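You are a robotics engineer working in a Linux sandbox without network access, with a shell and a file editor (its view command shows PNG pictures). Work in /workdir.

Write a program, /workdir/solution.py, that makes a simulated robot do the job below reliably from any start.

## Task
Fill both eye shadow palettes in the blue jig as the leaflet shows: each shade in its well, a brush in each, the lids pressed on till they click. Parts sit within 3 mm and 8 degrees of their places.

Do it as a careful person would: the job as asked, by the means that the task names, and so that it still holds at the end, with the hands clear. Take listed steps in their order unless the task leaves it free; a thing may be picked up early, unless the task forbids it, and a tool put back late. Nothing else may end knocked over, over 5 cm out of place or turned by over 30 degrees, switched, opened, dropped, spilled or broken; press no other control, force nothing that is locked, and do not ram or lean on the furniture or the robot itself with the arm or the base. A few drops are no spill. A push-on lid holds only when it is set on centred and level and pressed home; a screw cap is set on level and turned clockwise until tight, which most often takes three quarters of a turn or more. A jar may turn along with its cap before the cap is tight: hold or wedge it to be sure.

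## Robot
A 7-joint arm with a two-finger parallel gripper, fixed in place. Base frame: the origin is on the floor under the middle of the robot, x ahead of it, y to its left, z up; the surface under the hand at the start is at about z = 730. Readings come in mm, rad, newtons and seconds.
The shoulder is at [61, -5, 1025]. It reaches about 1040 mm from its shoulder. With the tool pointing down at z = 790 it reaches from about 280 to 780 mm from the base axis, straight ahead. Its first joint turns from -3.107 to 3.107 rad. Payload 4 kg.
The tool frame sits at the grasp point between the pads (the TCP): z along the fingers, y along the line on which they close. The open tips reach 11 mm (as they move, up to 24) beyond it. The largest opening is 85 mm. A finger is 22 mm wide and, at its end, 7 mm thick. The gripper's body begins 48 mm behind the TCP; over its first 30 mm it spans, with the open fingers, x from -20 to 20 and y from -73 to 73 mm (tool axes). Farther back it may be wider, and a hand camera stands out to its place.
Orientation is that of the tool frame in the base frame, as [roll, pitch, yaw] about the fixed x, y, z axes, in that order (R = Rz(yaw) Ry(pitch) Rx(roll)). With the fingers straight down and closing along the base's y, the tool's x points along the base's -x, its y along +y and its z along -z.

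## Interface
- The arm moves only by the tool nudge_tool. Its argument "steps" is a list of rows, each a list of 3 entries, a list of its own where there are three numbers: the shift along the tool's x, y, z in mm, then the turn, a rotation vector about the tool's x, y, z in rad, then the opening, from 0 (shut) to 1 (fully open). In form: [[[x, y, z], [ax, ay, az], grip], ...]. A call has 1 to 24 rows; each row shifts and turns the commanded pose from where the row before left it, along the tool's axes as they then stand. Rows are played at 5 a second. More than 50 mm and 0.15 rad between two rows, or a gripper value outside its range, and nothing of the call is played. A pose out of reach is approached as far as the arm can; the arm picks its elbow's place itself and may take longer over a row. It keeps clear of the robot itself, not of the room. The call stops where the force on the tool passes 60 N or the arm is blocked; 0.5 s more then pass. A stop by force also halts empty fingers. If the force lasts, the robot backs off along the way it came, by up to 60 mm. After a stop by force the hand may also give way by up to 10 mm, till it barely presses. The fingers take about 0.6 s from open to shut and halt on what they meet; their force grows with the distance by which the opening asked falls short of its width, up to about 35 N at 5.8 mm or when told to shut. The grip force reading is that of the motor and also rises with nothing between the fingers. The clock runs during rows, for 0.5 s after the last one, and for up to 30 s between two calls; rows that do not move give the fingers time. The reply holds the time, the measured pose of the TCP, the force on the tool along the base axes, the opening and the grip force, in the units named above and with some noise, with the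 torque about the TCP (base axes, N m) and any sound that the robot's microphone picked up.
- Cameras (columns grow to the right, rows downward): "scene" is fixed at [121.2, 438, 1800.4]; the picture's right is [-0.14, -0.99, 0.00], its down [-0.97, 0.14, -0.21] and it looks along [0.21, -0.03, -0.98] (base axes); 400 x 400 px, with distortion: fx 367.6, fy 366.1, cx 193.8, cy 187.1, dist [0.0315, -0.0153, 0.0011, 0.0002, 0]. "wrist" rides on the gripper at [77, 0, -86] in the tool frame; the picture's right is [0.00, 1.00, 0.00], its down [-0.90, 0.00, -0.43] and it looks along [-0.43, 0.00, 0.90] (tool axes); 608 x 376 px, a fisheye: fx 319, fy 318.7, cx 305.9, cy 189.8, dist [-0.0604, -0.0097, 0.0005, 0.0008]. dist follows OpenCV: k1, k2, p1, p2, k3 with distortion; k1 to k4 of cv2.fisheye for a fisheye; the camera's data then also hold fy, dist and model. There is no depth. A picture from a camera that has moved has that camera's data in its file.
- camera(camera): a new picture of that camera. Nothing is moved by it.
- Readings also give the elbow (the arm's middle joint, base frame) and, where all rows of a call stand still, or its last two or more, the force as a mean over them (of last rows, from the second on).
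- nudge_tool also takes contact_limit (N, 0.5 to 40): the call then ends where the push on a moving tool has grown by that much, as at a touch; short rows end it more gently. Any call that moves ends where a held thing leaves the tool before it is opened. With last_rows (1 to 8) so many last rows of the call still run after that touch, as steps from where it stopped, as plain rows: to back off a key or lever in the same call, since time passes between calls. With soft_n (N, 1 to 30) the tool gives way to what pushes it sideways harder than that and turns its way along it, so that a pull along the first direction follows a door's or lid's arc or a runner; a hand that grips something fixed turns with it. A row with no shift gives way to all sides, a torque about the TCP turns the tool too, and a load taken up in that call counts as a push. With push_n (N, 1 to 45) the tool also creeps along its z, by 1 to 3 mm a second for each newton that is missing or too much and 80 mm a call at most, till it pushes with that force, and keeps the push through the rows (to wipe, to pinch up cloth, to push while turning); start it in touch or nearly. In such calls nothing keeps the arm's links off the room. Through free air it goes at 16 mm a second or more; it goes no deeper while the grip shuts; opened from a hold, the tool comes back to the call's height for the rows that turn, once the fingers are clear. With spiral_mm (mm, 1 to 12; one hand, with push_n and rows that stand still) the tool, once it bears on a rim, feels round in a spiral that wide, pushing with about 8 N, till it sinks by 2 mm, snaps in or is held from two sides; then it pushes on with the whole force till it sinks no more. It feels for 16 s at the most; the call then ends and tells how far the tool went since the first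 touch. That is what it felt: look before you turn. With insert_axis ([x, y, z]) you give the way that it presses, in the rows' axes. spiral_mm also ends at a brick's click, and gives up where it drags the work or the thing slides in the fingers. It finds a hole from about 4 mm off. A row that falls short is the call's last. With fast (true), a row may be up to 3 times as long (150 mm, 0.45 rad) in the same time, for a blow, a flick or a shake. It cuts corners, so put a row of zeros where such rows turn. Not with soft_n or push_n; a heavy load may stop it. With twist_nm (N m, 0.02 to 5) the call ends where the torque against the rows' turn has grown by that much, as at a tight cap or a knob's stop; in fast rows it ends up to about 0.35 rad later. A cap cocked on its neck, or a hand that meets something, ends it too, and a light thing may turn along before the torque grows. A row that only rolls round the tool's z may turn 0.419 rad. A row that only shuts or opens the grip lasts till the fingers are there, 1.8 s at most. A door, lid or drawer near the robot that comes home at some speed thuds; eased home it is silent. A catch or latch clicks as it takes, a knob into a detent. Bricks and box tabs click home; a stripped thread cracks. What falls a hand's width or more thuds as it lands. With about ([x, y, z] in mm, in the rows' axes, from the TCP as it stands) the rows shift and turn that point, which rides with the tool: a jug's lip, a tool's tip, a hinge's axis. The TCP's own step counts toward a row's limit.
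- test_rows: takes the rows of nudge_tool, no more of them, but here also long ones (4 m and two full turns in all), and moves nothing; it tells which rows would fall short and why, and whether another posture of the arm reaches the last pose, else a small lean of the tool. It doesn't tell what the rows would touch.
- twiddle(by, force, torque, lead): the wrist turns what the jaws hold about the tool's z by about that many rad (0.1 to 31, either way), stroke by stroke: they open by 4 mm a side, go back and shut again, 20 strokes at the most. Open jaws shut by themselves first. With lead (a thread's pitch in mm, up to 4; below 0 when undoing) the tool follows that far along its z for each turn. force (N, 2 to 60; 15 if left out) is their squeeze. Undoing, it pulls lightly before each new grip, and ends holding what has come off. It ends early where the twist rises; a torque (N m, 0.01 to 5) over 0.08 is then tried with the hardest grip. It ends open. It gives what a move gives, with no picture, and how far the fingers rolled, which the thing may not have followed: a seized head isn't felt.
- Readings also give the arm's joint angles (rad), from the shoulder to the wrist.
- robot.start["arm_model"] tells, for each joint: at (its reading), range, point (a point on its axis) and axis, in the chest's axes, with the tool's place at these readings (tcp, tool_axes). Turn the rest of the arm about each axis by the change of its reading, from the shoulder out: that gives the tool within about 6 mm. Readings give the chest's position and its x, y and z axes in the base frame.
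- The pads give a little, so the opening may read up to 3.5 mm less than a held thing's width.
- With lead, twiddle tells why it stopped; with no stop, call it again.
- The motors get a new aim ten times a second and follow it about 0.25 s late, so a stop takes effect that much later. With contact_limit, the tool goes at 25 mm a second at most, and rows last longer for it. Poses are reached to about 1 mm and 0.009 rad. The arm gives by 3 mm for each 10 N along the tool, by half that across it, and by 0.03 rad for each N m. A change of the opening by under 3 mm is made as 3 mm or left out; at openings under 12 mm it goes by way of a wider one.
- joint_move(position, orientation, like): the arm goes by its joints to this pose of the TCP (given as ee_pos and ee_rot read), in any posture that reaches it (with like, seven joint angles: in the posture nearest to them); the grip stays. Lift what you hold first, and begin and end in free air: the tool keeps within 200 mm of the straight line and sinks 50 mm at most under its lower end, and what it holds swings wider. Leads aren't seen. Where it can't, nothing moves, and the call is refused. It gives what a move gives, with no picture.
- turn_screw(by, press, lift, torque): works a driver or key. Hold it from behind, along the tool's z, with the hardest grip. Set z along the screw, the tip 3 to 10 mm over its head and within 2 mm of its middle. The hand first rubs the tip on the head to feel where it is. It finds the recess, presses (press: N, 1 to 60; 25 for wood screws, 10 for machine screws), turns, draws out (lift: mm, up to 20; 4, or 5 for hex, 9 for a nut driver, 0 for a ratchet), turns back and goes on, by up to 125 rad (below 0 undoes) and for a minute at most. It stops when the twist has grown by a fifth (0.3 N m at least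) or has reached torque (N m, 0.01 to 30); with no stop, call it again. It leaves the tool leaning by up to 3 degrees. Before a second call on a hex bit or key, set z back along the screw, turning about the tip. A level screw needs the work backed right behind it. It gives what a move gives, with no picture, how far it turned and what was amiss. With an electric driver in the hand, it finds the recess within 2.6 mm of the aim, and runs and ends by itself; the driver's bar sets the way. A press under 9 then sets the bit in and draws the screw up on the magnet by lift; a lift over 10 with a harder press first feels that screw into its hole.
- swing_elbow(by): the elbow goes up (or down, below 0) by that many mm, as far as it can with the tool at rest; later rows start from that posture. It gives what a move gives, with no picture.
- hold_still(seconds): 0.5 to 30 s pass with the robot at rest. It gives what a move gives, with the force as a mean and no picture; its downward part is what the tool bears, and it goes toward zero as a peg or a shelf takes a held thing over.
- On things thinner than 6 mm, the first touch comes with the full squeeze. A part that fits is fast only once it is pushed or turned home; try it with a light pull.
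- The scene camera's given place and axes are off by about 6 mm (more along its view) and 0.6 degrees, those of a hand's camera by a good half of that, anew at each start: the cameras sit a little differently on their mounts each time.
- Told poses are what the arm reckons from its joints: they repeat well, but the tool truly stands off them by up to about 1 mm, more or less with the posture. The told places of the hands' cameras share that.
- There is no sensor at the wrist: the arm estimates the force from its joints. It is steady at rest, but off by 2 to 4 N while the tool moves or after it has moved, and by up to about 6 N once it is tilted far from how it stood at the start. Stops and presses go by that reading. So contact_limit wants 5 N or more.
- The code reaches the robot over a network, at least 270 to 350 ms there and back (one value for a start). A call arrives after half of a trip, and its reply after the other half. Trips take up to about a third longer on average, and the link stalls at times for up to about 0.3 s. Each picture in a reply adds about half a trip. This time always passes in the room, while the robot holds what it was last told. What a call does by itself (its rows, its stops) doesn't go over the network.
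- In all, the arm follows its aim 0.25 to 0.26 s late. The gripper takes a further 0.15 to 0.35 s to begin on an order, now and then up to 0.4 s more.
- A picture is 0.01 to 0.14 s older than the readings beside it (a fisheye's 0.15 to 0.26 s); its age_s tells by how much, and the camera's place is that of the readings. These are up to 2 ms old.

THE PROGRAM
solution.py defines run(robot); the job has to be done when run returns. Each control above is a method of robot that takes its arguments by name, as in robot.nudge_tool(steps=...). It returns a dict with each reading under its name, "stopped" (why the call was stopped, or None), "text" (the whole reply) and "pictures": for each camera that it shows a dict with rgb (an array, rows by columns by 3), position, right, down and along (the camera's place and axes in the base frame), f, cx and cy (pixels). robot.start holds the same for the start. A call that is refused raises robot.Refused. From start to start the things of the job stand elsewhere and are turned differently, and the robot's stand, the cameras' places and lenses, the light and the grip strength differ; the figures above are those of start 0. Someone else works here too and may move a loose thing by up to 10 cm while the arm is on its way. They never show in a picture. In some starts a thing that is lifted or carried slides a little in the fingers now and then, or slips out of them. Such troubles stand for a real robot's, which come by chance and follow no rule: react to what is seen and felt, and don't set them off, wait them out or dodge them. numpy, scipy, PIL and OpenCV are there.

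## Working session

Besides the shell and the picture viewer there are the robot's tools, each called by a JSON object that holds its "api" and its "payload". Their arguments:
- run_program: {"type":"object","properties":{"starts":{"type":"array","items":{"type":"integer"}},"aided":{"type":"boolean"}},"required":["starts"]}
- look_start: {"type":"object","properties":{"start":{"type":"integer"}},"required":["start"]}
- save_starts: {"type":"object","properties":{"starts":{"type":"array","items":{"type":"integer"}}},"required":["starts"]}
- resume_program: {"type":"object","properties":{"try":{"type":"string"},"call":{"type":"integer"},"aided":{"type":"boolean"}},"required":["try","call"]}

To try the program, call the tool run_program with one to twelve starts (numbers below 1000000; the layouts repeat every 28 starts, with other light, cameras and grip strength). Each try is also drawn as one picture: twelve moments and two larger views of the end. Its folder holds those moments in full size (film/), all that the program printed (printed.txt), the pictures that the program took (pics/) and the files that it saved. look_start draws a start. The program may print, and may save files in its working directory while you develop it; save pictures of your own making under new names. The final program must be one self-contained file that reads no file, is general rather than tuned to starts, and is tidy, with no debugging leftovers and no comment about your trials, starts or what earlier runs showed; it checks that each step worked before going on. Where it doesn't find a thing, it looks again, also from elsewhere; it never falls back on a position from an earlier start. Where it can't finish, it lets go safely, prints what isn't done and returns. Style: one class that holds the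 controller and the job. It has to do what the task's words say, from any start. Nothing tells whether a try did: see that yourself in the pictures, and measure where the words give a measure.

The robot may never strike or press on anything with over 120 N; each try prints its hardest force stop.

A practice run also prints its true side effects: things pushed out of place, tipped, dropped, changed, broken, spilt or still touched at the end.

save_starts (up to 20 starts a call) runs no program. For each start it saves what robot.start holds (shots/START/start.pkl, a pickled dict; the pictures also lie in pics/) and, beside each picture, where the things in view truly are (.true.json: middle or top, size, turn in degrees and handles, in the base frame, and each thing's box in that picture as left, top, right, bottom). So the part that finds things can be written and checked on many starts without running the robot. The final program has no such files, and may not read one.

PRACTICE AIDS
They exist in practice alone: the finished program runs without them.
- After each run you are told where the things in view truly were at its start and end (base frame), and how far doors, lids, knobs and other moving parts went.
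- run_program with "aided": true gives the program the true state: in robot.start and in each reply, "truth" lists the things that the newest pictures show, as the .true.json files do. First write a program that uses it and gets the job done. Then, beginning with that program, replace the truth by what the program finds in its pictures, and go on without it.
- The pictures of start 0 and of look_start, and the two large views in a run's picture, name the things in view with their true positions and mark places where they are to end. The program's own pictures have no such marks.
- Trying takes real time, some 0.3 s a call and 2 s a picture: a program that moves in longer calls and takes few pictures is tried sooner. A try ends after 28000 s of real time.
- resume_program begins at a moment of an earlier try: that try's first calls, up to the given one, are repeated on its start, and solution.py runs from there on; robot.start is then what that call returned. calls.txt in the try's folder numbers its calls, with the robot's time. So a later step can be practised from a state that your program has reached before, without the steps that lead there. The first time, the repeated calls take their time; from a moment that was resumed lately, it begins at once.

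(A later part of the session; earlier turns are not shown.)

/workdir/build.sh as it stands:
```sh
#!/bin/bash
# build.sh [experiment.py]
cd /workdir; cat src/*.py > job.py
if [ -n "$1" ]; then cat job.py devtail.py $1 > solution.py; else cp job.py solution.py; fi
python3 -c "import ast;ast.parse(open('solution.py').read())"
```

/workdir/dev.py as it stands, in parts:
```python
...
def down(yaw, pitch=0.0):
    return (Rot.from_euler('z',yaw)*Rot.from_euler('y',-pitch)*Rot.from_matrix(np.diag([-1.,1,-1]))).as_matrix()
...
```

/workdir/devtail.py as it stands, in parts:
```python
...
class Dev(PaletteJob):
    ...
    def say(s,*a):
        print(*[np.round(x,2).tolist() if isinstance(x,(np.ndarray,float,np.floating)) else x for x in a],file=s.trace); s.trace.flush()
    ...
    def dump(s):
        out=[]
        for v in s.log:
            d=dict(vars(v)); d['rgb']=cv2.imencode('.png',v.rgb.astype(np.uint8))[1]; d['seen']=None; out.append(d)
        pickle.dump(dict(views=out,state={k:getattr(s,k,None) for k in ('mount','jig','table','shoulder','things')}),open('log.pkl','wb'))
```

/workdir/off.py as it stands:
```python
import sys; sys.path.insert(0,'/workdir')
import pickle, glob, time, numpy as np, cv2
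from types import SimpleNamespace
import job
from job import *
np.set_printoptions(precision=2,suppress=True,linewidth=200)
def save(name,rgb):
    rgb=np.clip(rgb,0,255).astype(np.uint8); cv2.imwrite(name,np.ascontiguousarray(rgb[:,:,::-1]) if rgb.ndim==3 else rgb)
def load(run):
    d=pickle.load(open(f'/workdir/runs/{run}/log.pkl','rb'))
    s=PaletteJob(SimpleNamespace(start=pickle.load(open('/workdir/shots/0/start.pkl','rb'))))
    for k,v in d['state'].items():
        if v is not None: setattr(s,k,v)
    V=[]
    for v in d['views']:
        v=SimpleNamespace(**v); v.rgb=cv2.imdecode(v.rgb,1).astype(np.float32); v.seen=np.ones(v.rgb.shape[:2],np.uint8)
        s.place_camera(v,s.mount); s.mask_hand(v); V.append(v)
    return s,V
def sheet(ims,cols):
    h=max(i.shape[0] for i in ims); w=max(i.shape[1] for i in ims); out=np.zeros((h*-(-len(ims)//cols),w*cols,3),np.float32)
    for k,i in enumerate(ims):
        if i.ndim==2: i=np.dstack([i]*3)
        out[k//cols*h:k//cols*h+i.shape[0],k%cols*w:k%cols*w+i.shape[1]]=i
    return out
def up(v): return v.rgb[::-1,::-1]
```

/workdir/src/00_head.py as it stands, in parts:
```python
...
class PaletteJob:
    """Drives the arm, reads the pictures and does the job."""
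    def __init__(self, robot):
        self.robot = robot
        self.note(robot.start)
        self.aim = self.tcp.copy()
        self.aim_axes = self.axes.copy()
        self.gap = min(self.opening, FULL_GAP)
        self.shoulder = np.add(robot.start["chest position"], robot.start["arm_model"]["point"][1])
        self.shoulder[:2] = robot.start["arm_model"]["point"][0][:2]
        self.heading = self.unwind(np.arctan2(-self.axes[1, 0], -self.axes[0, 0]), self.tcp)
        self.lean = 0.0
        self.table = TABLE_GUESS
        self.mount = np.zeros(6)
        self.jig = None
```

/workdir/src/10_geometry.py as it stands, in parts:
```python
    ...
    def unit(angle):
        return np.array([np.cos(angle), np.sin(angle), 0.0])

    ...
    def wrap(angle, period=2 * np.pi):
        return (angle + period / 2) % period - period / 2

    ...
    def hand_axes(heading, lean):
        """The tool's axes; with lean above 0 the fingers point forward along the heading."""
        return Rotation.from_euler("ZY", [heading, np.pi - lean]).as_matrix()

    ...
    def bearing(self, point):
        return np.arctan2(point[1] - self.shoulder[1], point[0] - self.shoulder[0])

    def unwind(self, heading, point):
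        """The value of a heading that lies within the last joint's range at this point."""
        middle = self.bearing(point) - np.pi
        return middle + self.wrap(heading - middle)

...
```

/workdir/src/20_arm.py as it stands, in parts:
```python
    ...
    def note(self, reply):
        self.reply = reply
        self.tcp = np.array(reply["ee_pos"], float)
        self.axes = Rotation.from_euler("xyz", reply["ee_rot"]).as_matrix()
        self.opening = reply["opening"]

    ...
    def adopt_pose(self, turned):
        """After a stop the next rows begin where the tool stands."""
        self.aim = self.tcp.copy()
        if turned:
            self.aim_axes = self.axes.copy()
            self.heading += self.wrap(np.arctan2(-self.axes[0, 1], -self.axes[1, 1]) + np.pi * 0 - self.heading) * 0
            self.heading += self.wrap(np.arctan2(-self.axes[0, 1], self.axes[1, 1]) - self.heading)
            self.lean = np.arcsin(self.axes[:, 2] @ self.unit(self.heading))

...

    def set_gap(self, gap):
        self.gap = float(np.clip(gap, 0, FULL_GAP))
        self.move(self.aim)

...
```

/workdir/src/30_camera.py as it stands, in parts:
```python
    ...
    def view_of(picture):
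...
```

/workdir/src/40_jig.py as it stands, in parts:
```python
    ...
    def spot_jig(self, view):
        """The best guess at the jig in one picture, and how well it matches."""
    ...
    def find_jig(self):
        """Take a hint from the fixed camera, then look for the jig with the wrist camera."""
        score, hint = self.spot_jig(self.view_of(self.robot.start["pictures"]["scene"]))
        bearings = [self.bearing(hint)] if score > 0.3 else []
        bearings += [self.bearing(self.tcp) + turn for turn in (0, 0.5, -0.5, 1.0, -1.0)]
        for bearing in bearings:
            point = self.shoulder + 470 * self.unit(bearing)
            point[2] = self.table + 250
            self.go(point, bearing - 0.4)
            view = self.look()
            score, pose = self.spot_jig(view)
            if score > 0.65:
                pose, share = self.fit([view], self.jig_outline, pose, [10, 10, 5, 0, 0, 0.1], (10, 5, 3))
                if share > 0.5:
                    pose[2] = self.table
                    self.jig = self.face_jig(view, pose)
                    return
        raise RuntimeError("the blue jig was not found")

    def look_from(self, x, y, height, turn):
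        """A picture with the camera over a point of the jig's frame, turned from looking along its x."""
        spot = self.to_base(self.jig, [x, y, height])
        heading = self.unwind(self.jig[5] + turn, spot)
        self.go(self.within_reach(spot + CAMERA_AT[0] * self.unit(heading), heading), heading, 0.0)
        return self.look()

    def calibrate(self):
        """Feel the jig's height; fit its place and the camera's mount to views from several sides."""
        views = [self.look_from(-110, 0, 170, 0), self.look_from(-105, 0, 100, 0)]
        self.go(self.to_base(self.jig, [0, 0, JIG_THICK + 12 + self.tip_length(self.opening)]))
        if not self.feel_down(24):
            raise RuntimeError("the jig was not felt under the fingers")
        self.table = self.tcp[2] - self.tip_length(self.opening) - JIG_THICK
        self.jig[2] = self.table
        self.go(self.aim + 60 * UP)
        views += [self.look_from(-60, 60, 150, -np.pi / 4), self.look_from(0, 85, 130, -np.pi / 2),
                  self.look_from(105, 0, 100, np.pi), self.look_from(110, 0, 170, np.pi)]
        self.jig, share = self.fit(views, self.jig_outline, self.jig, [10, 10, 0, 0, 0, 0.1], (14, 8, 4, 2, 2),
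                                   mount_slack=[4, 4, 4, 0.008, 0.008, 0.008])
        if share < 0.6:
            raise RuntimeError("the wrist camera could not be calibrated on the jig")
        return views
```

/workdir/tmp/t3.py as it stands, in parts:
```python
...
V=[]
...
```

View /workdir/tmp/a.png

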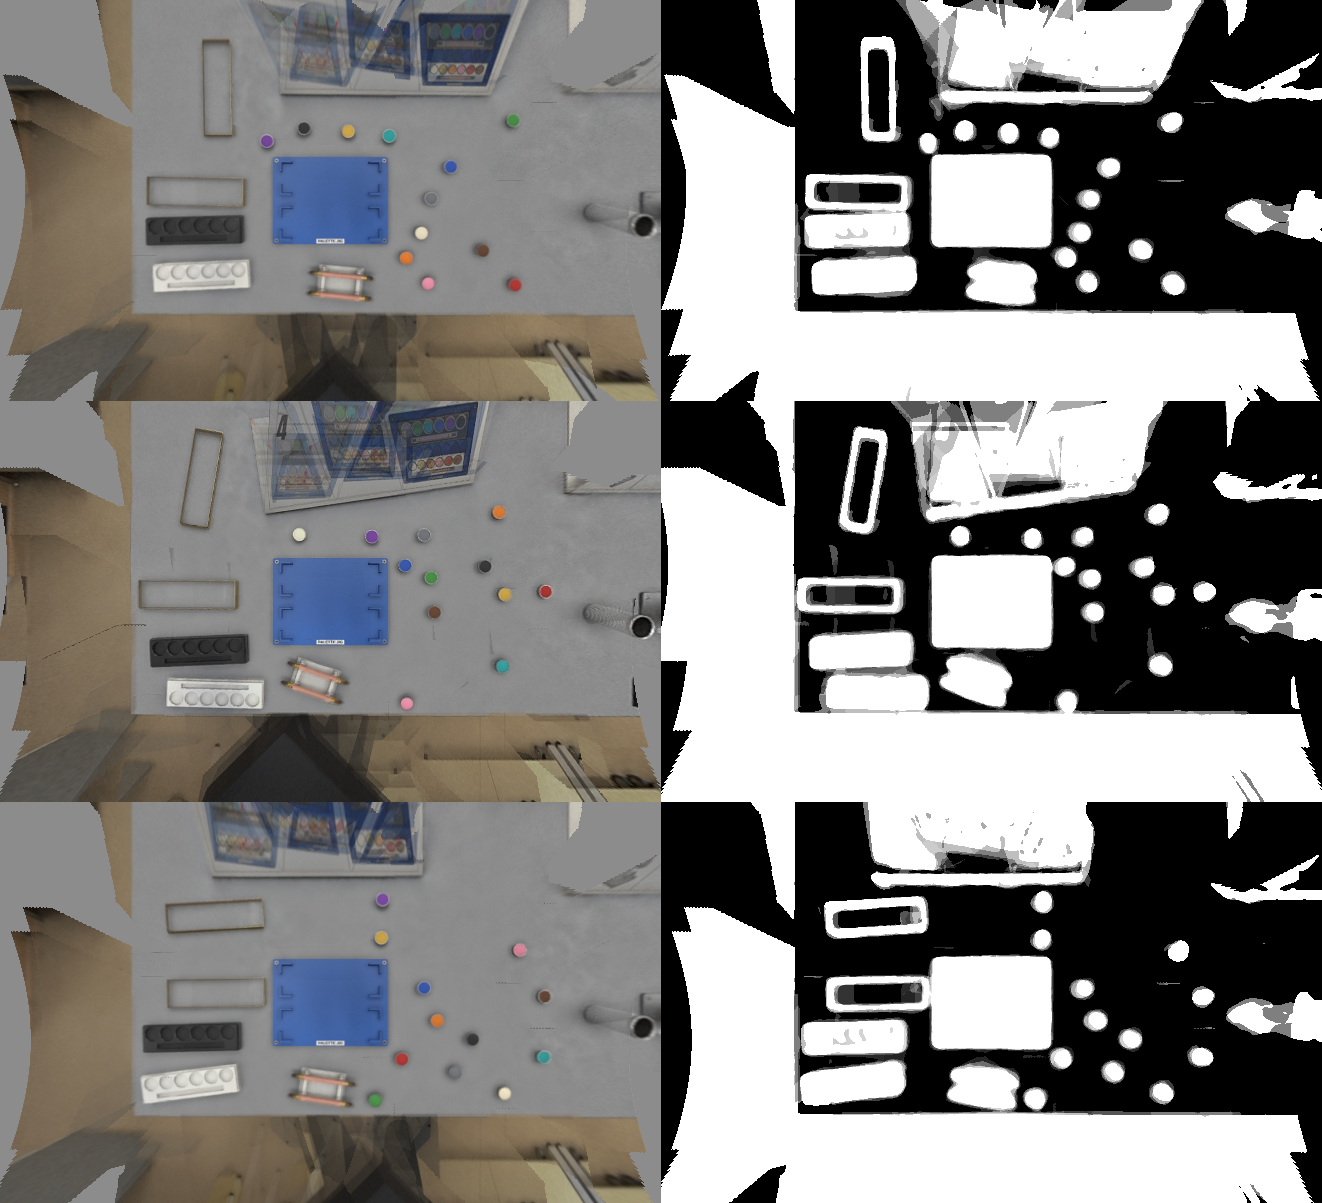

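View /workdir/start0/pics/000_wrist.png

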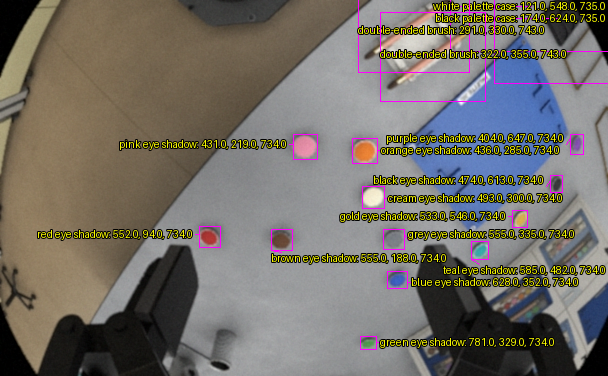

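```bash
cd /workdir && python3 -c "
import json
d=json.load(open('shots/0/pics/000_scene.true.json'))
for t in (d if isinstance(d,list) else d.get('things',d)):
    if 'shadow' not in t['name'] or 'red' in t['name']: print(t)
"; python3 tmp/t3.py; cat > tmp/t4.py <<'E'
import sys; sys.path.insert(0,'/workdir'); sys.path.insert(0,'/workdir/tmp')
from t3 import *
ims=[up(V[i]) for i in (19,33,34,35,36,31)]
save('tmp/a.png',sheet(ims,2))
E
python3 tmp/t4.py
```

```text
{'name': 'white palette case', 'centre': [121.0, 548.0, 735.0], 'size': [192.0, 56.0, 10.0], 'yaw': -42.0, 'tilt': 0, 'foot_top_z': [730.0, 740.0], 'box': [121, 238, 177, 308]}
{'name': 'red eye shadow', 'centre': [552.0, 94.0, 734.0], 'size': [26.0, 26.0, 8.0], 'yaw': 138.0, 'tilt': 0, 'foot_top_z': [730.0, 738.0]}
{'name': 'double-ended brush', 'centre': [291.0, 330.0, 743.0], 'size': [130.0, 8.0, 8.0], 'yaw': -50.0, 'tilt': 11, 'foot_top_z': [738.0, 748.0], 'box': [203, 185, 234, 218]}
{'name': 'black palette case', 'centre': [174.0, 624.0, 735.0], 'size': [192.0, 56.0, 10.0], 'yaw': -44.0, 'tilt': 0, 'foot_top_z': [730.0, 740.0], 'box': [90, 223, 149, 292]}
{'name': 'double-ended brush', 'centre': [322.0, 355.0, 743.0], 'size': [130.0, 8.0, 8.0], 'yaw': -50.0, 'tilt': 11, 'foot_top_z': [738.0, 748.0], 'box': [193, 175, 224, 208]}
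[444.59 438.15 730.15   0.     0.    -0.78] [ 2.75  2.93 -1.13  0.   -0.    0.  ] 0.9123847167325428
jig view 2 [-88.9    3.17 196.52]
  z 6 x -85 -76.70(-18) -73.70(-27) -72.55(34) -16.30(-62) -14.70(74) -11.00(-32) 10.80(-20) 11.60(49) 14.75(-34) 16.50(24) 17.05(24) 72.90(-76) 74.30(21) 76.85(79)
  z 6 x 85 -74.20(-22) -72.95(16) -16.75(-32) -16.45(-32) -14.80(36) -14.05(21) -11.20(-12) 11.40(28) 14.65(-18) 73.00(-38) 73.20(-39) 76.85(53) 79.75(-49)
  z 11 x -85 -71.70(-28) -70.55(34) -15.80(-63) -14.25(75) -10.60(-33) 10.60(-19) 11.35(49) 14.45(-35) 16.15(24) 16.70(25) 71.10(-78) 72.45(21) 74.95(81)
  z 11 x 85 None
  y 25 z11 -101.00(18) -97.60(-50) -95.25(38) 91.15(-36) 92.90(22) 97.35(27)
  y 62 z11 -100.95(14) -97.60(-59) -95.30(36) 90.75(-30) 93.15(18) 93.35(18) 97.40(31)
jig view 5 [  4.29  88.17 186.57]
  z 6 x -85 None
  z 6 x 85 None
  z 11 x -85 None
  z 11 x 85 None
  y 25 z11 -97.75(-28) -94.40(-34) -93.20(59) 93.30(-40) 94.40(27) 97.65(24)
  y 62 z11 -97.85(-23) -94.45(-38) -93.05(51) 93.20(-41) 94.50(26) 97.70(32)
jig view 8 [ 91.    -3.6  196.44]
  z 6 x -85 None
  z 6 x 85 -73.80(-23) -72.60(19) -16.75(-36) -16.40(-38) -15.10(37) -14.50(59) -11.35(-32) 10.35(-22) 11.25(52) 15.05(-34) 16.70(24) 72.85(-62) 74.10(17) 76.85(65)
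  z 11 x -85 None
  z 11 x 85 -78.40(20) -71.95(-24) -70.85(20) -16.05(-39) -14.75(39) -14.20(60) -11.10(-32) 9.95(-22) 10.85(52) 14.55(-35) 16.15(24) 70.85(-63) 72.05(17) 74.75(67)
  y 25 z11 -92.85(-45) -91.10(31) -89.90(25) 95.65(-30) 97.65(48) 101.35(-25)
  y 62 z11 -92.85(-44) -91.05(29) -90.30(23) -89.85(25) 95.60(-36) 97.60(49) 101.35(-32)
jig view 9 [  4.47  90.61 206.21]
  z 6 x -85 None
  z 6 x 85 -55.30(19) -17.20(13) -16.85(13) -13.25(-32) -10.65(28) 9.05(19) 73.15(-15) 74.80(57)
  z 11 x -85 None
  z 11 x 85 -51.65(24) -14.30(14) -11.35(-20) -10.65(-32) -8.10(28) 11.10(20) 73.65(-14) 75.20(60)
  y 25 z11 -97.45(-30) -94.40(-33) -93.25(48) 93.35(-24) 95.05(17) 97.85(31)
  y 62 z11 -97.55(-31) -94.30(-36) -93.10(55) 93.50(-33) 94.70(23) 97.70(25)
black [215.19 569.09 730.15   0.     0.    -0.78] -44.90785348160056 0.34600760456273766
33 [-14.84 -58.92  98.57]
 y -15 None
 y 15 None
 x -31.15(-99) -30.60(140) -29.25(-102) -28.20(-45) -27.40(100) -2.60(-142) -1.05(189) 0.30(-184) 0.90(138) 27.00(56)
 xs 61.40(-29) 63.80(47) 65.65(66) 91.50(57)
34 [ 66.17 -48.88  79.25]
 y 45 None
 y 75 None
 x 32.90(-101) 58.75(-213) 59.55(256) 60.75(-226) 62.50(154) 86.80(-79) 87.75(62) 93.85(99)
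 xs 66.10(-33) 93.95(131)
lid [264.18 661.01 730.15   0.     0.    -0.8 ] -46.04735035324105 0.4164070612668744
33 [  18.51 -158.28   98.57]
 y z 0 -29.20(8) -28.40(14) -27.60(14) -26.80(10) -21.35(14) -20.55(17) -18.60(-26) -17.80(-32) -16.90(-21) | x 93.00(6) 93.65(10) 94.25(11) 94.95(8) 95.65(4) 99.35(-8) 100.00(-15) 100.70(-15) 101.35(-9)
 y z 11 -43.65(9) -42.90(14) -42.20(16) -41.50(11) -36.55(15) -35.95(17) -34.15(-28) -33.45(-35) -32.75(-22) 34.60(9) 36.10(8) 36.30(8) | x 85.25(7) 85.80(9) 86.45(8) 87.05(5) 90.55(-9) 91.15(-14) 91.80(-12) 92.50(-6)
34 [  99.31 -146.63   79.25]
 y z 0 -29.20(9) -28.45(15) -27.65(15) -26.85(9) -19.85(8) -19.00(8) -17.20(-25) -16.40(-26) -15.45(-12) 42.15(-7) 43.75(-9) | x 94.45(26) 95.95(-30)
 y z 11 -44.80(16) -44.25(17) -43.50(10) -37.45(9) -36.80(9) -35.15(-28) -34.45(-29) -33.65(-14) 16.00(-9) 16.40(-8) 17.40(-9) 25.05(8) 26.65(10) 28.20(7) 40.50(-7) 42.30(-9) 44.15(-7) | x 95.05(29) 96.55(-36)
35 [-59.68   4.84 157.8 ]
 y z 0 -29.05(10) -28.60(18) -28.20(17) -27.00(-12) -26.60(-15) -26.15(-10) -25.60(-4) 29.15(16) 30.70(-18) | x 94.00(5) 94.70(7) 95.55(6) 99.95(8) 102.85(-15)
 y z 11 -26.25(19) -25.90(17) -24.80(-12) -24.45(-15) -24.00(-10) -23.50(-5) 27.45(16) 28.85(-19) | x 84.00(7) 84.75(6) 88.85(8) 91.45(-16)
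36 [ 50.33   6.55 128.5 ]
 y z 0 -30.00(32) -29.65(37) -28.35(-26) -27.95(-19) -27.50(-12) -27.05(-10) 28.40(19) 29.85(-21) | x 95.75(9) 96.15(8) 96.70(8) 97.65(19) 98.95(-31)
 y z 11 -26.55(38) -25.40(-26) -25.00(-19) -24.55(-13) -24.20(-11) 26.50(20) 27.85(-22) | x 91.85(9) 92.25(9) 92.70(9) 93.60(20) 94.80(-33)
brush [-79.69   2.04 144.95]
-4.25(14) -3.75(23) -3.30(26) -2.80(21) -2.30(14) -1.80(9) 4.05(-34)
-52.60(39) -52.20(41) -42.75(-23) -42.30(-24) 39.90(15) 40.65(23) 41.35(21) 49.45(-15) 50.25(-22) 51.10(-24) 51.85(-15)
-64.95(-105) -51.65(141) -41.25(40) 53.80(-47) 54.65(-53)
```

View /workdir/tmp/a.png

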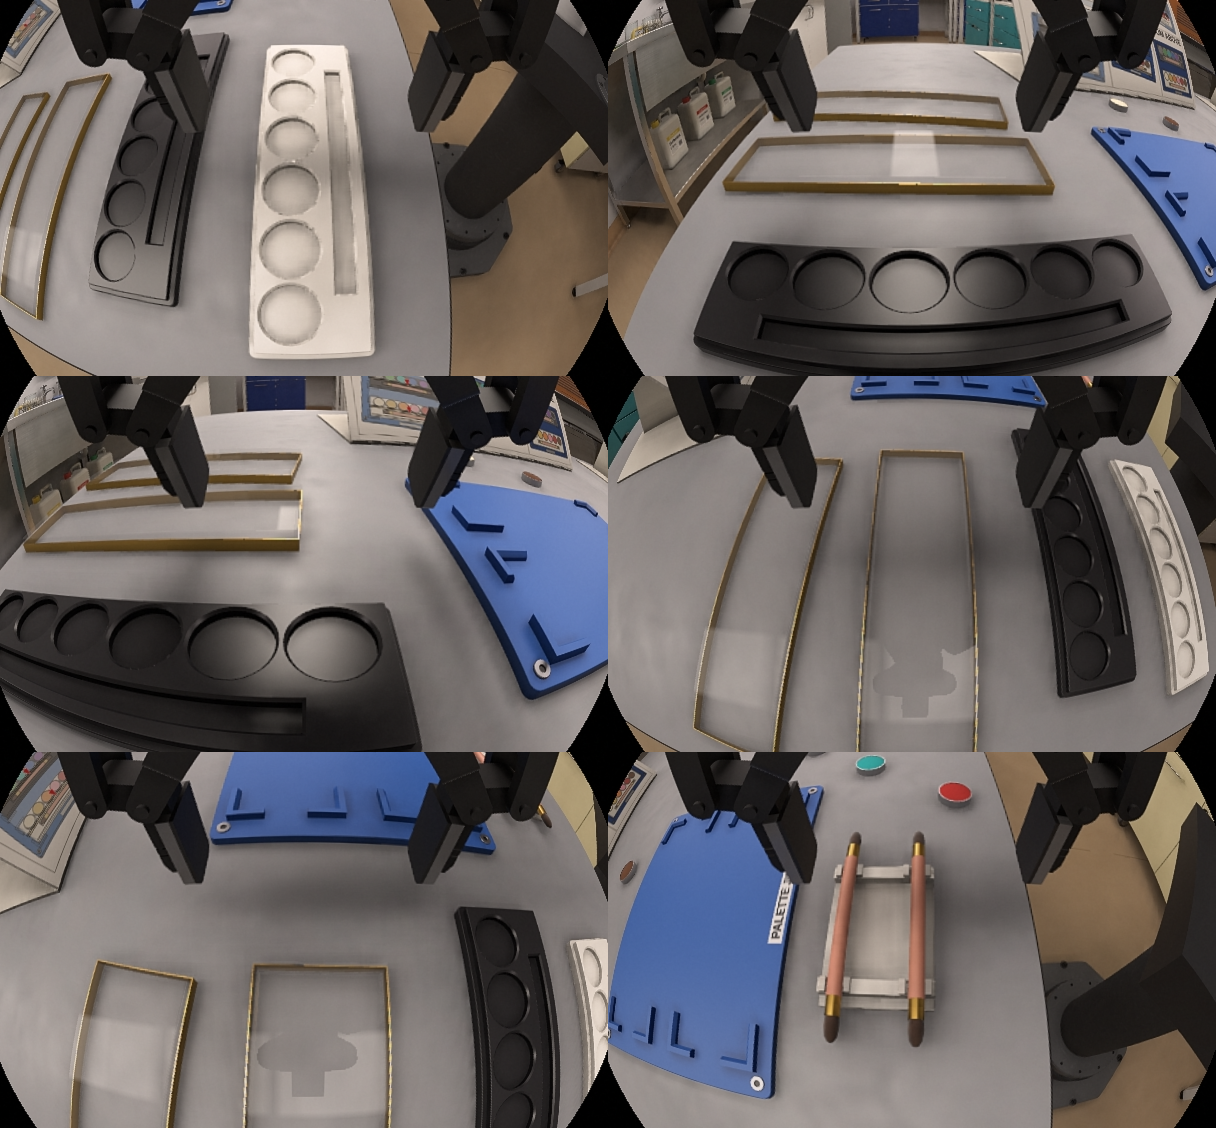

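```bash
cd /workdir && cat > tmp/t5.py <<'E'
import sys; sys.path.insert(0,'/workdir')
from off import *
for k in range(20):
    st=pickle.load(open(f'shots/{k}/start.pkl','rb')); s=PaletteJob(SimpleNamespace(start=st))
    q=np.array(st['joint angles']); sc,h=s.spot_jig(s.view_of(st['pictures']['scene']))
    print(k,s.tcp.round(),np.array(st['ee_rot']),'q',q,'b %.2f'%s.bearing(s.tcp),'h %.2f'%s.heading,'pred %.2f'%(s.bearing(s.tcp)+q[6]-np.pi),'jig %.2f'%sc,h[:2].round(),'%.2f'%s.bearing(h),s.shoulder.round())
print(st['arm_model'])
E
python3 tmp/t5.py; cat runs/006_start13/trace.txt; cat runs/006_start13/printed.txt | tail; head -30 runs/006_start3/trace.txt
```

```text
0 [398. 221. 990.] [ 3.14  0.   -3.14] q [ 0.21  0.32 -0.48  1.7   0.16  1.16  2.41] b 0.58 h 0.00 pred -0.16 jig 0.98 [416. 488.] 0.94 [  60.    0. 1025.]
1 [ 244.  382. 1017.] [-3.14  0.    3.14] q [ 1.09  0.3  -0.04  1.59  0.01  1.25  2.01] b 1.12 h -0.00 pred -0.01 jig 0.97 [405. 386.] 0.84 [  60.    0. 1025.]
2 [ 285.  361. 1038.] [-3.14  0.   -3.14] q [ 1.    0.29 -0.02  1.54  0.01  1.31  2.13] b 1.01 h 0.00 pred -0.00 jig 0.43 [268. 511.] 1.19 [  60.    0. 1025.]
3 [ 395.  307. 1026.] [-3.14  0.    3.14] q [ 0.64  0.38 -0.14  1.46  0.05  1.31  2.35] b 0.74 h -0.00 pred -0.05 jig 0.85 [407. 343.] 0.78 [  60.    0. 1025.]
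4 [276. 317. 995.] [ 3.14  0.   -3.14] q [ 0.89  0.24 -0.09  1.76  0.02  1.14  2.15] b 0.97 h -0.00 pred -0.02 jig 0.48 [468. 371.] 0.74 [  60.    0. 1025.]
5 [ 193.  473. 1002.] [ 3.14  0.   -3.14] q [ 1.32  0.47  0.04  1.4  -0.02  1.28  1.86] b 1.30 h 0.00 pred 0.02 jig 0.96 [379. 501.] 1.00 [  60.    0. 1025.]
6 [ 302.  347. 1025.] [ 3.14 -0.    3.14] q [ 0.94  0.3  -0.02  1.57  0.    1.27  2.18] b 0.96 h -0.00 pred -0.00 jig 0.57 [352. 491.] 1.03 [  60.    0. 1025.]
7 [321. 427. 985.] [-3.14  0.   -3.14] q [ 1.13  0.5   0.17  1.4  -0.09  1.25  2.2 ] b 1.02 h 0.00 pred 0.08 jig 0.59 [377. 454.] 0.96 [  60.    0. 1025.]
8 [ 178.  424. 1008.] [-3.14  0.   -3.14] q [ 1.26  0.35 -0.05  1.56  0.02  1.24  1.83] b 1.30 h 0.00 pred -0.02 jig 0.96 [448. 443.] 0.85 [  60.    0. 1025.]
9 [ 160.  431. 1006.] [-3.14  0.   -3.14] q [ 1.33  0.35 -0.02  1.55  0.01  1.23  1.8 ] b 1.34 h 0.00 pred -0.00 jig 0.98 [331. 548.] 1.11 [  60.    0. 1025.]
10 [ 373.  342. 1015.] [-3.14  0.    3.14] q [ 0.74  0.4  -0.13  1.46  0.05  1.29  2.27] b 0.83 h -0.00 pred -0.04 jig 0.27 [414. 394.] 0.84 [  60.    0. 1025.]
11 [ 66. 466. 994.] [3.14 0.   3.14] q [ 1.55  0.42 -0.01  1.5   0.    1.23  1.58] b 1.56 h -0.00 pred 0.00 jig 0.97 [332. 486.] 1.06 [  60.    0. 1025.]
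12 [ 174.  438. 1074.] [ 3.14  0.   -3.14] q [ 1.33  0.34  0.03  1.35 -0.01  1.45  1.84] b 1.32 h 0.00 pred 0.01 jig 0.97 [439. 389.] 0.80 [  60.    0. 1025.]
13 [ 489.  -32. 1034.] [-3.14  0.    3.14] q [ 2.21 -0.82  1.48  1.56  0.82  1.64  2.45] b -0.08 h -6.28 pred -0.77 jig 0.97 [403. 335.] 0.77 [  60.    0. 1025.]
14 [ 103.  448. 1044.] [-3.14  0.   -3.14] q [ 1.46  0.35 -0.02  1.44  0.01  1.36  1.67] b 1.47 h 0.00 pred -0.00 jig 0.97 [434. 412.] 0.83 [  60.    0. 1025.]
15 [ 284.  361. 1041.] [ 3.14 -0.    3.14] q [ 1.    0.29 -0.02  1.53  0.    1.32  2.12] b 1.02 h 0.00 pred -0.00 jig 0.97 [512. 439.] 0.77 [  60.    0. 1025.]
16 [ 254.  384. 1037.] [ 3.14  0.   -3.14] q [1.1  0.3  0.   1.52 0.   1.31 2.04] b 1.10 h 0.00 pred 0.00 jig 0.92 [533. 232.] 0.46 [  60.    0. 1025.]
17 [184. 446. 968.] [ 3.14  0.   -3.14] q [ 1.29  0.43 -0.01  1.56  0.01  1.14  1.84] b 1.30 h 0.00 pred -0.00 jig 0.95 [474. 466.] 0.84 [  60.    0. 1025.]
18 [504. 206. 986.] [-3.14  0.   -3.14] q [ 0.03  0.56 -0.68  1.42  0.36  1.28  2.41] b 0.43 h -0.00 pred -0.30 jig 0.96 [413. 326.] 0.75 [  60.    0. 1025.]
19 [424. 308. 974.] [-3.14  0.   -3.14] q [ 0.57  0.47 -0.2   1.5   0.1   1.19  2.36] b 0.70 h -0.00 pred -0.08 jig 0.97 [319. 426.] 1.02 [  60.    0. 1025.]
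{'at': [0.56793, 0.46775, -0.20001, 1.49767, 0.09774, 1.18473, 2.35777], 'range': [[-3.05433, 3.05433], [-2.19911, 2.19911], [-3.05433, 3.05433], [0.03491, 2.53073], [-3.05433, 3.05433], [-2.04204, 2.04204], [-3.05433, 3.05433]], 'point': [[60.0, 0.0, -128.4], [62.9, -4.5, 0.0], [146.3, 41.1, 187.8], [222.0, 96.8, 376.1], [354.5, 237.8, 298.4], [423.9, 307.2, 258.6], [424.0, 307.4, 91.2]], 'axis': [[0.0, 0.0, 1.0], [-0.5379, 0.843, 0.0], [-0.3801, -0.2426, -0.8926], [-0.6768, 0.7307, 0.0896], [-0.6566, -0.6541, 0.3756], [-0.706, 0.7082, -0.0007], [-0.0013, -0.0003, 1.0]], 'slides': [False, False, False, False, False, False, False], 'tcp': [424.2, 307.4, -50.9], 'tool_axes': [[-1.0, -0.0001, -0.0013], [-0.0001, 1.0, 0.0003], [0.0013, 0.0003, -1.0]]}
  mv 3.3 [396.43, 328.2, 980.0] h -295.8 l 0.01 err [75.47, -298.4, 44.8] F [0.5, 0.4, 0.7] o 85.2 0.0 q [2.49, -1.2, 1.02, 1.63, 1.11, 2.05, 3.06] the arm fell short 
  File "solution.py", line 445, in run
    s.find_jig(); s.calibrate(); s.say('mount',s.mount[:3],s.mount[3:]*100,s.jig,s.table)
    ~~~~~~~~~~^^
  File "solution.py", line 377, in find_jig
    self.go(point, bearing - 0.4)
    ~~~~~~~^^^^^^^^^^^^^^^^^^^^^^
  File "solution.py", line 142, in go
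    raise RuntimeError(f"a move was stopped ({why})")
RuntimeError: a move was stopped (the arm fell short)
  mv 1.8 [394.55, 330.12, 980.0] h 21.7 l 0.0 err [-0.35, 0.18, -0.2] F [0.5, -1.2, 0.0] o 85.0 0.1 q [0.62, 0.45, -0.23, 1.5, 0.11, 1.2, 2.65]  
LOOK 0 find_jig<run<<module>
  fit [0] jig_outline [412.94, 329.68, 729.53] [0.0, 0.0, 134.56] moved [0.01, 2.59, -0.47] share 0.96
  mv 5.6 [389.78, 353.19, 900.0] h -45.44 l 0.0 err [-0.28, 0.31, -0.2] F [1.4, -1.8, -0.2] o 85.0 0.1 q [0.86, 0.56, 0.06, 1.6, -0.04, 1.0, 1.56]  
LOOK 1 look_from<calibrate<run
  mv 7.2 [393.29, 349.63, 830.0] h -45.44 l 0.0 err [0.51, 0.57, -0.1] F [1.6, -0.4, 0.1] o 85.0 0.0 q [0.83, 0.66, 0.04, 1.68, -0.03, 0.81, 1.57]  
LOOK 2 look_from<calibrate<run
  mv 8.9 [412.94, 329.68, 758.19] h -45.44 l 0.0 err [0.06, -0.58, 0.11] F [-0.6, 1.2, 0.6] o 85.0 0.1 q [0.78, 0.79, 0.04, 1.72, -0.05, 0.64, 1.64]  
  mv 13.5 [412.94, 329.68, 734.19] h -45.44 l 0.0 err [-0.24, -0.28, 12.31] F [0.6, 0.1, 2.0] o 85.0 0.3 q [0.77, 0.81, 0.04, 1.73, -0.05, 0.61, 1.64] stopped in row 19: the force on the tool changed by as much as was ask 
  mv 14.7 [412.7, 329.4, 806.5] h -45.44 l 0.0 err [-0.2, 0.1, 0.0] F [-0.8, -0.4, -1.1] o 85.0 0.0 q [0.77, 0.7, 0.03, 1.7, -0.03, 0.74, 1.62]  
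  mv 16.9 [413.0, 337.53, 880.31] h -90.44 l 0.0 err [0.0, 0.37, 0.09] F [0.9, 0.3, -2.4] o 85.0 0.1 q [0.93, 0.59, 0.26, 1.62, -0.18, 0.95, 0.96]  
LOOK 3 look_from<calibrate<run
  mv 19.6 [418.64, 335.29, 860.31] h -135.44 l 0.0 err [-0.14, 0.51, -0.71] F [0.6, 0.3, -0.7] o 85.0 0.0 q [1.04, 0.65, 0.46, 1.64, -0.34, 0.94, 0.32]  
LOOK 4 look_from<calibrate<run
  mv 23.4 [432.58, 309.73, 830.31] h -225.44 l 0.0 err [0.52, 0.67, -0.11] F [-1.7, 2.5, 0.5] o 85.0 0.1 q [1.2, 0.79, 0.84, 1.69, -0.69, 0.99, -0.89]  
LOOK 5 look_from<calibrate<run
  mv 25.2 [436.09, 306.17, 900.31] h -225.44 l 0.0 err [0.31, 0.03, -0.21] F [0.1, -1.4, -1.8] o 85.0 0.1 q [1.23, 0.7, 0.92, 1.62, -0.6, 1.14, -0.95]  
LOOK 6 look_from<calibrate<run
  fit [1, 2, 3, 4, 5, 6] jig_outline [410.57, 332.24, 730.31] [0.0, 0.0, 314.78] moved [-2.36, 2.56, 0.0] share 0.9
mount [0.77, 1.2, -1.92] [-0.18, -0.46, -0.02] [410.57, 332.24, 730.31, 0.0, 0.0, 5.49] 730.31
  mv 28.0 [215.08, 429.88, 930.31] h -225.22 l 0.0 err [-0.38, 0.12, -0.81] F [0.6, 0.1, -0.8] o 85.0 0.2 q [1.84, 0.61, 0.98, 1.67, -0.54, 1.16, -1.51]  
LOOK 7 survey
  mv 30.0 [286.29, 556.88, 930.31] h -225.22 l 0.0 err [-0.09, 0.72, -1.31] F [0.0, 0.5, 0.1] o 85.0 0.1 q [1.55, 0.9, 0.88, 1.06, -0.65, 1.44, -1.59]  
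LOOK 8 survey
  mv 33.9 [355.91, 278.0, 930.31] h -135.22 l 0.0 err [-0.01, 0.1, -0.21] F [-0.3, 0.4, -0.6] o 85.0 0.1 q [1.19, 0.39, 0.6, 1.83, -0.26, 1.0, 0.3]  
LOOK 9 survey
  mv 37.7 [492.48, 121.9, 930.31] h -45.22 l 0.0 err [0.72, 0.3, -0.71] F [-1.6, 0.2, -1.9] o 85.0 0.1 q [0.47, 0.46, 0.28, 1.68, -0.14, 1.03, 2.21]  
LOOK 10 survey
  mv 39.8 [655.36, 184.9, 930.31] h -45.22 l 0.0 err [-0.46, 0.6, -0.91] F [-0.3, 1.3, -1.0] o 85.0 0.1 q [0.41, 0.86, 0.28, 0.92, -0.21, 1.4, 2.16]  
LOOK 11 survey
```

```bash
cd /workdir && python3 - <<'E'
import re
p='src/20_arm.py'; t=open(p).read()
t=t.replace("""            self.heading += self.wrap(np.arctan2(-self.axes[0, 1], -self.axes[1, 1]) + np.pi * 0 - self.heading) * 0
""","")
t=t.replace('''    def set_gap(self, gap):''','''    def take_posture(self, bearing):
        """Bring the arm by its joints into its plain posture: elbow up, hand high and pointing down."""
        point = self.shoulder + 450 * self.unit(bearing)
        heading = bearing - 0.6
        turn = Rotation.from_matrix(self.hand_axes(heading, 0.0)).as_euler("xyz")
        try:
            self.note(self.robot.joint_move(position=point.tolist(), orientation=turn.tolist(),
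                                            like=[float(bearing), 0.3, 0.0, 1.55, 0.0, 1.28, np.pi - 0.6]))
        except self.robot.Refused:
            heading = self.bearing(self.tcp) + self.reply["joint angles"][6] - np.pi
        self.heading = heading
        self.adopt_pose(turned=True)

    def set_gap(self, gap):''')
open(p,'w').write(t)
p='src/00_head.py'; t=open(p).read()
t=t.replace("""        self.heading = self.unwind(np.arctan2(-self.axes[1, 0], -self.axes[0, 0]), self.tcp)
        self.lean = 0.0
""","""        self.heading = self.lean = 0.0
""")
open(p,'w').write(t)
p='src/40_jig.py'; t=open(p).read()
t=t.replace("""        bearings = [self.bearing(hint)] if score > 0.3 else []
        bearings += [self.bearing(self.tcp) + turn for turn in (0, 0.5, -0.5, 1.0, -1.0)]
        for bearing in bearings:
""","""        first = self.bearing(hint if score > 0.2 else self.tcp)
        self.take_posture(first)
        for bearing in first + np.array([0, 0.5, -0.5, 1.0, -1.0]):
""").replace("mount_slack=[4, 4, 4, 0.008","mount_slack=[5, 5, 8, 0.008")
open(p,'w').write(t)
E
cat > exp2.py <<'E'
def run(robot):
    s=Dev(robot)
    try:
        s.find_jig(); s.calibrate(); s.say('mount',s.mount[:3],s.mount[3:]*100,s.jig,s.table)
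        s.tag='survey'
        for a in [(-130,-70,200,np.pi),(-170,70,200,np.pi),(0,0,200,-np.pi/2),(130,-90,200,0),(200,70,200,0)]: s.look_from(*a)
    finally: s.dump()
E
./build.sh exp2.py
```

```text
(no output)
```

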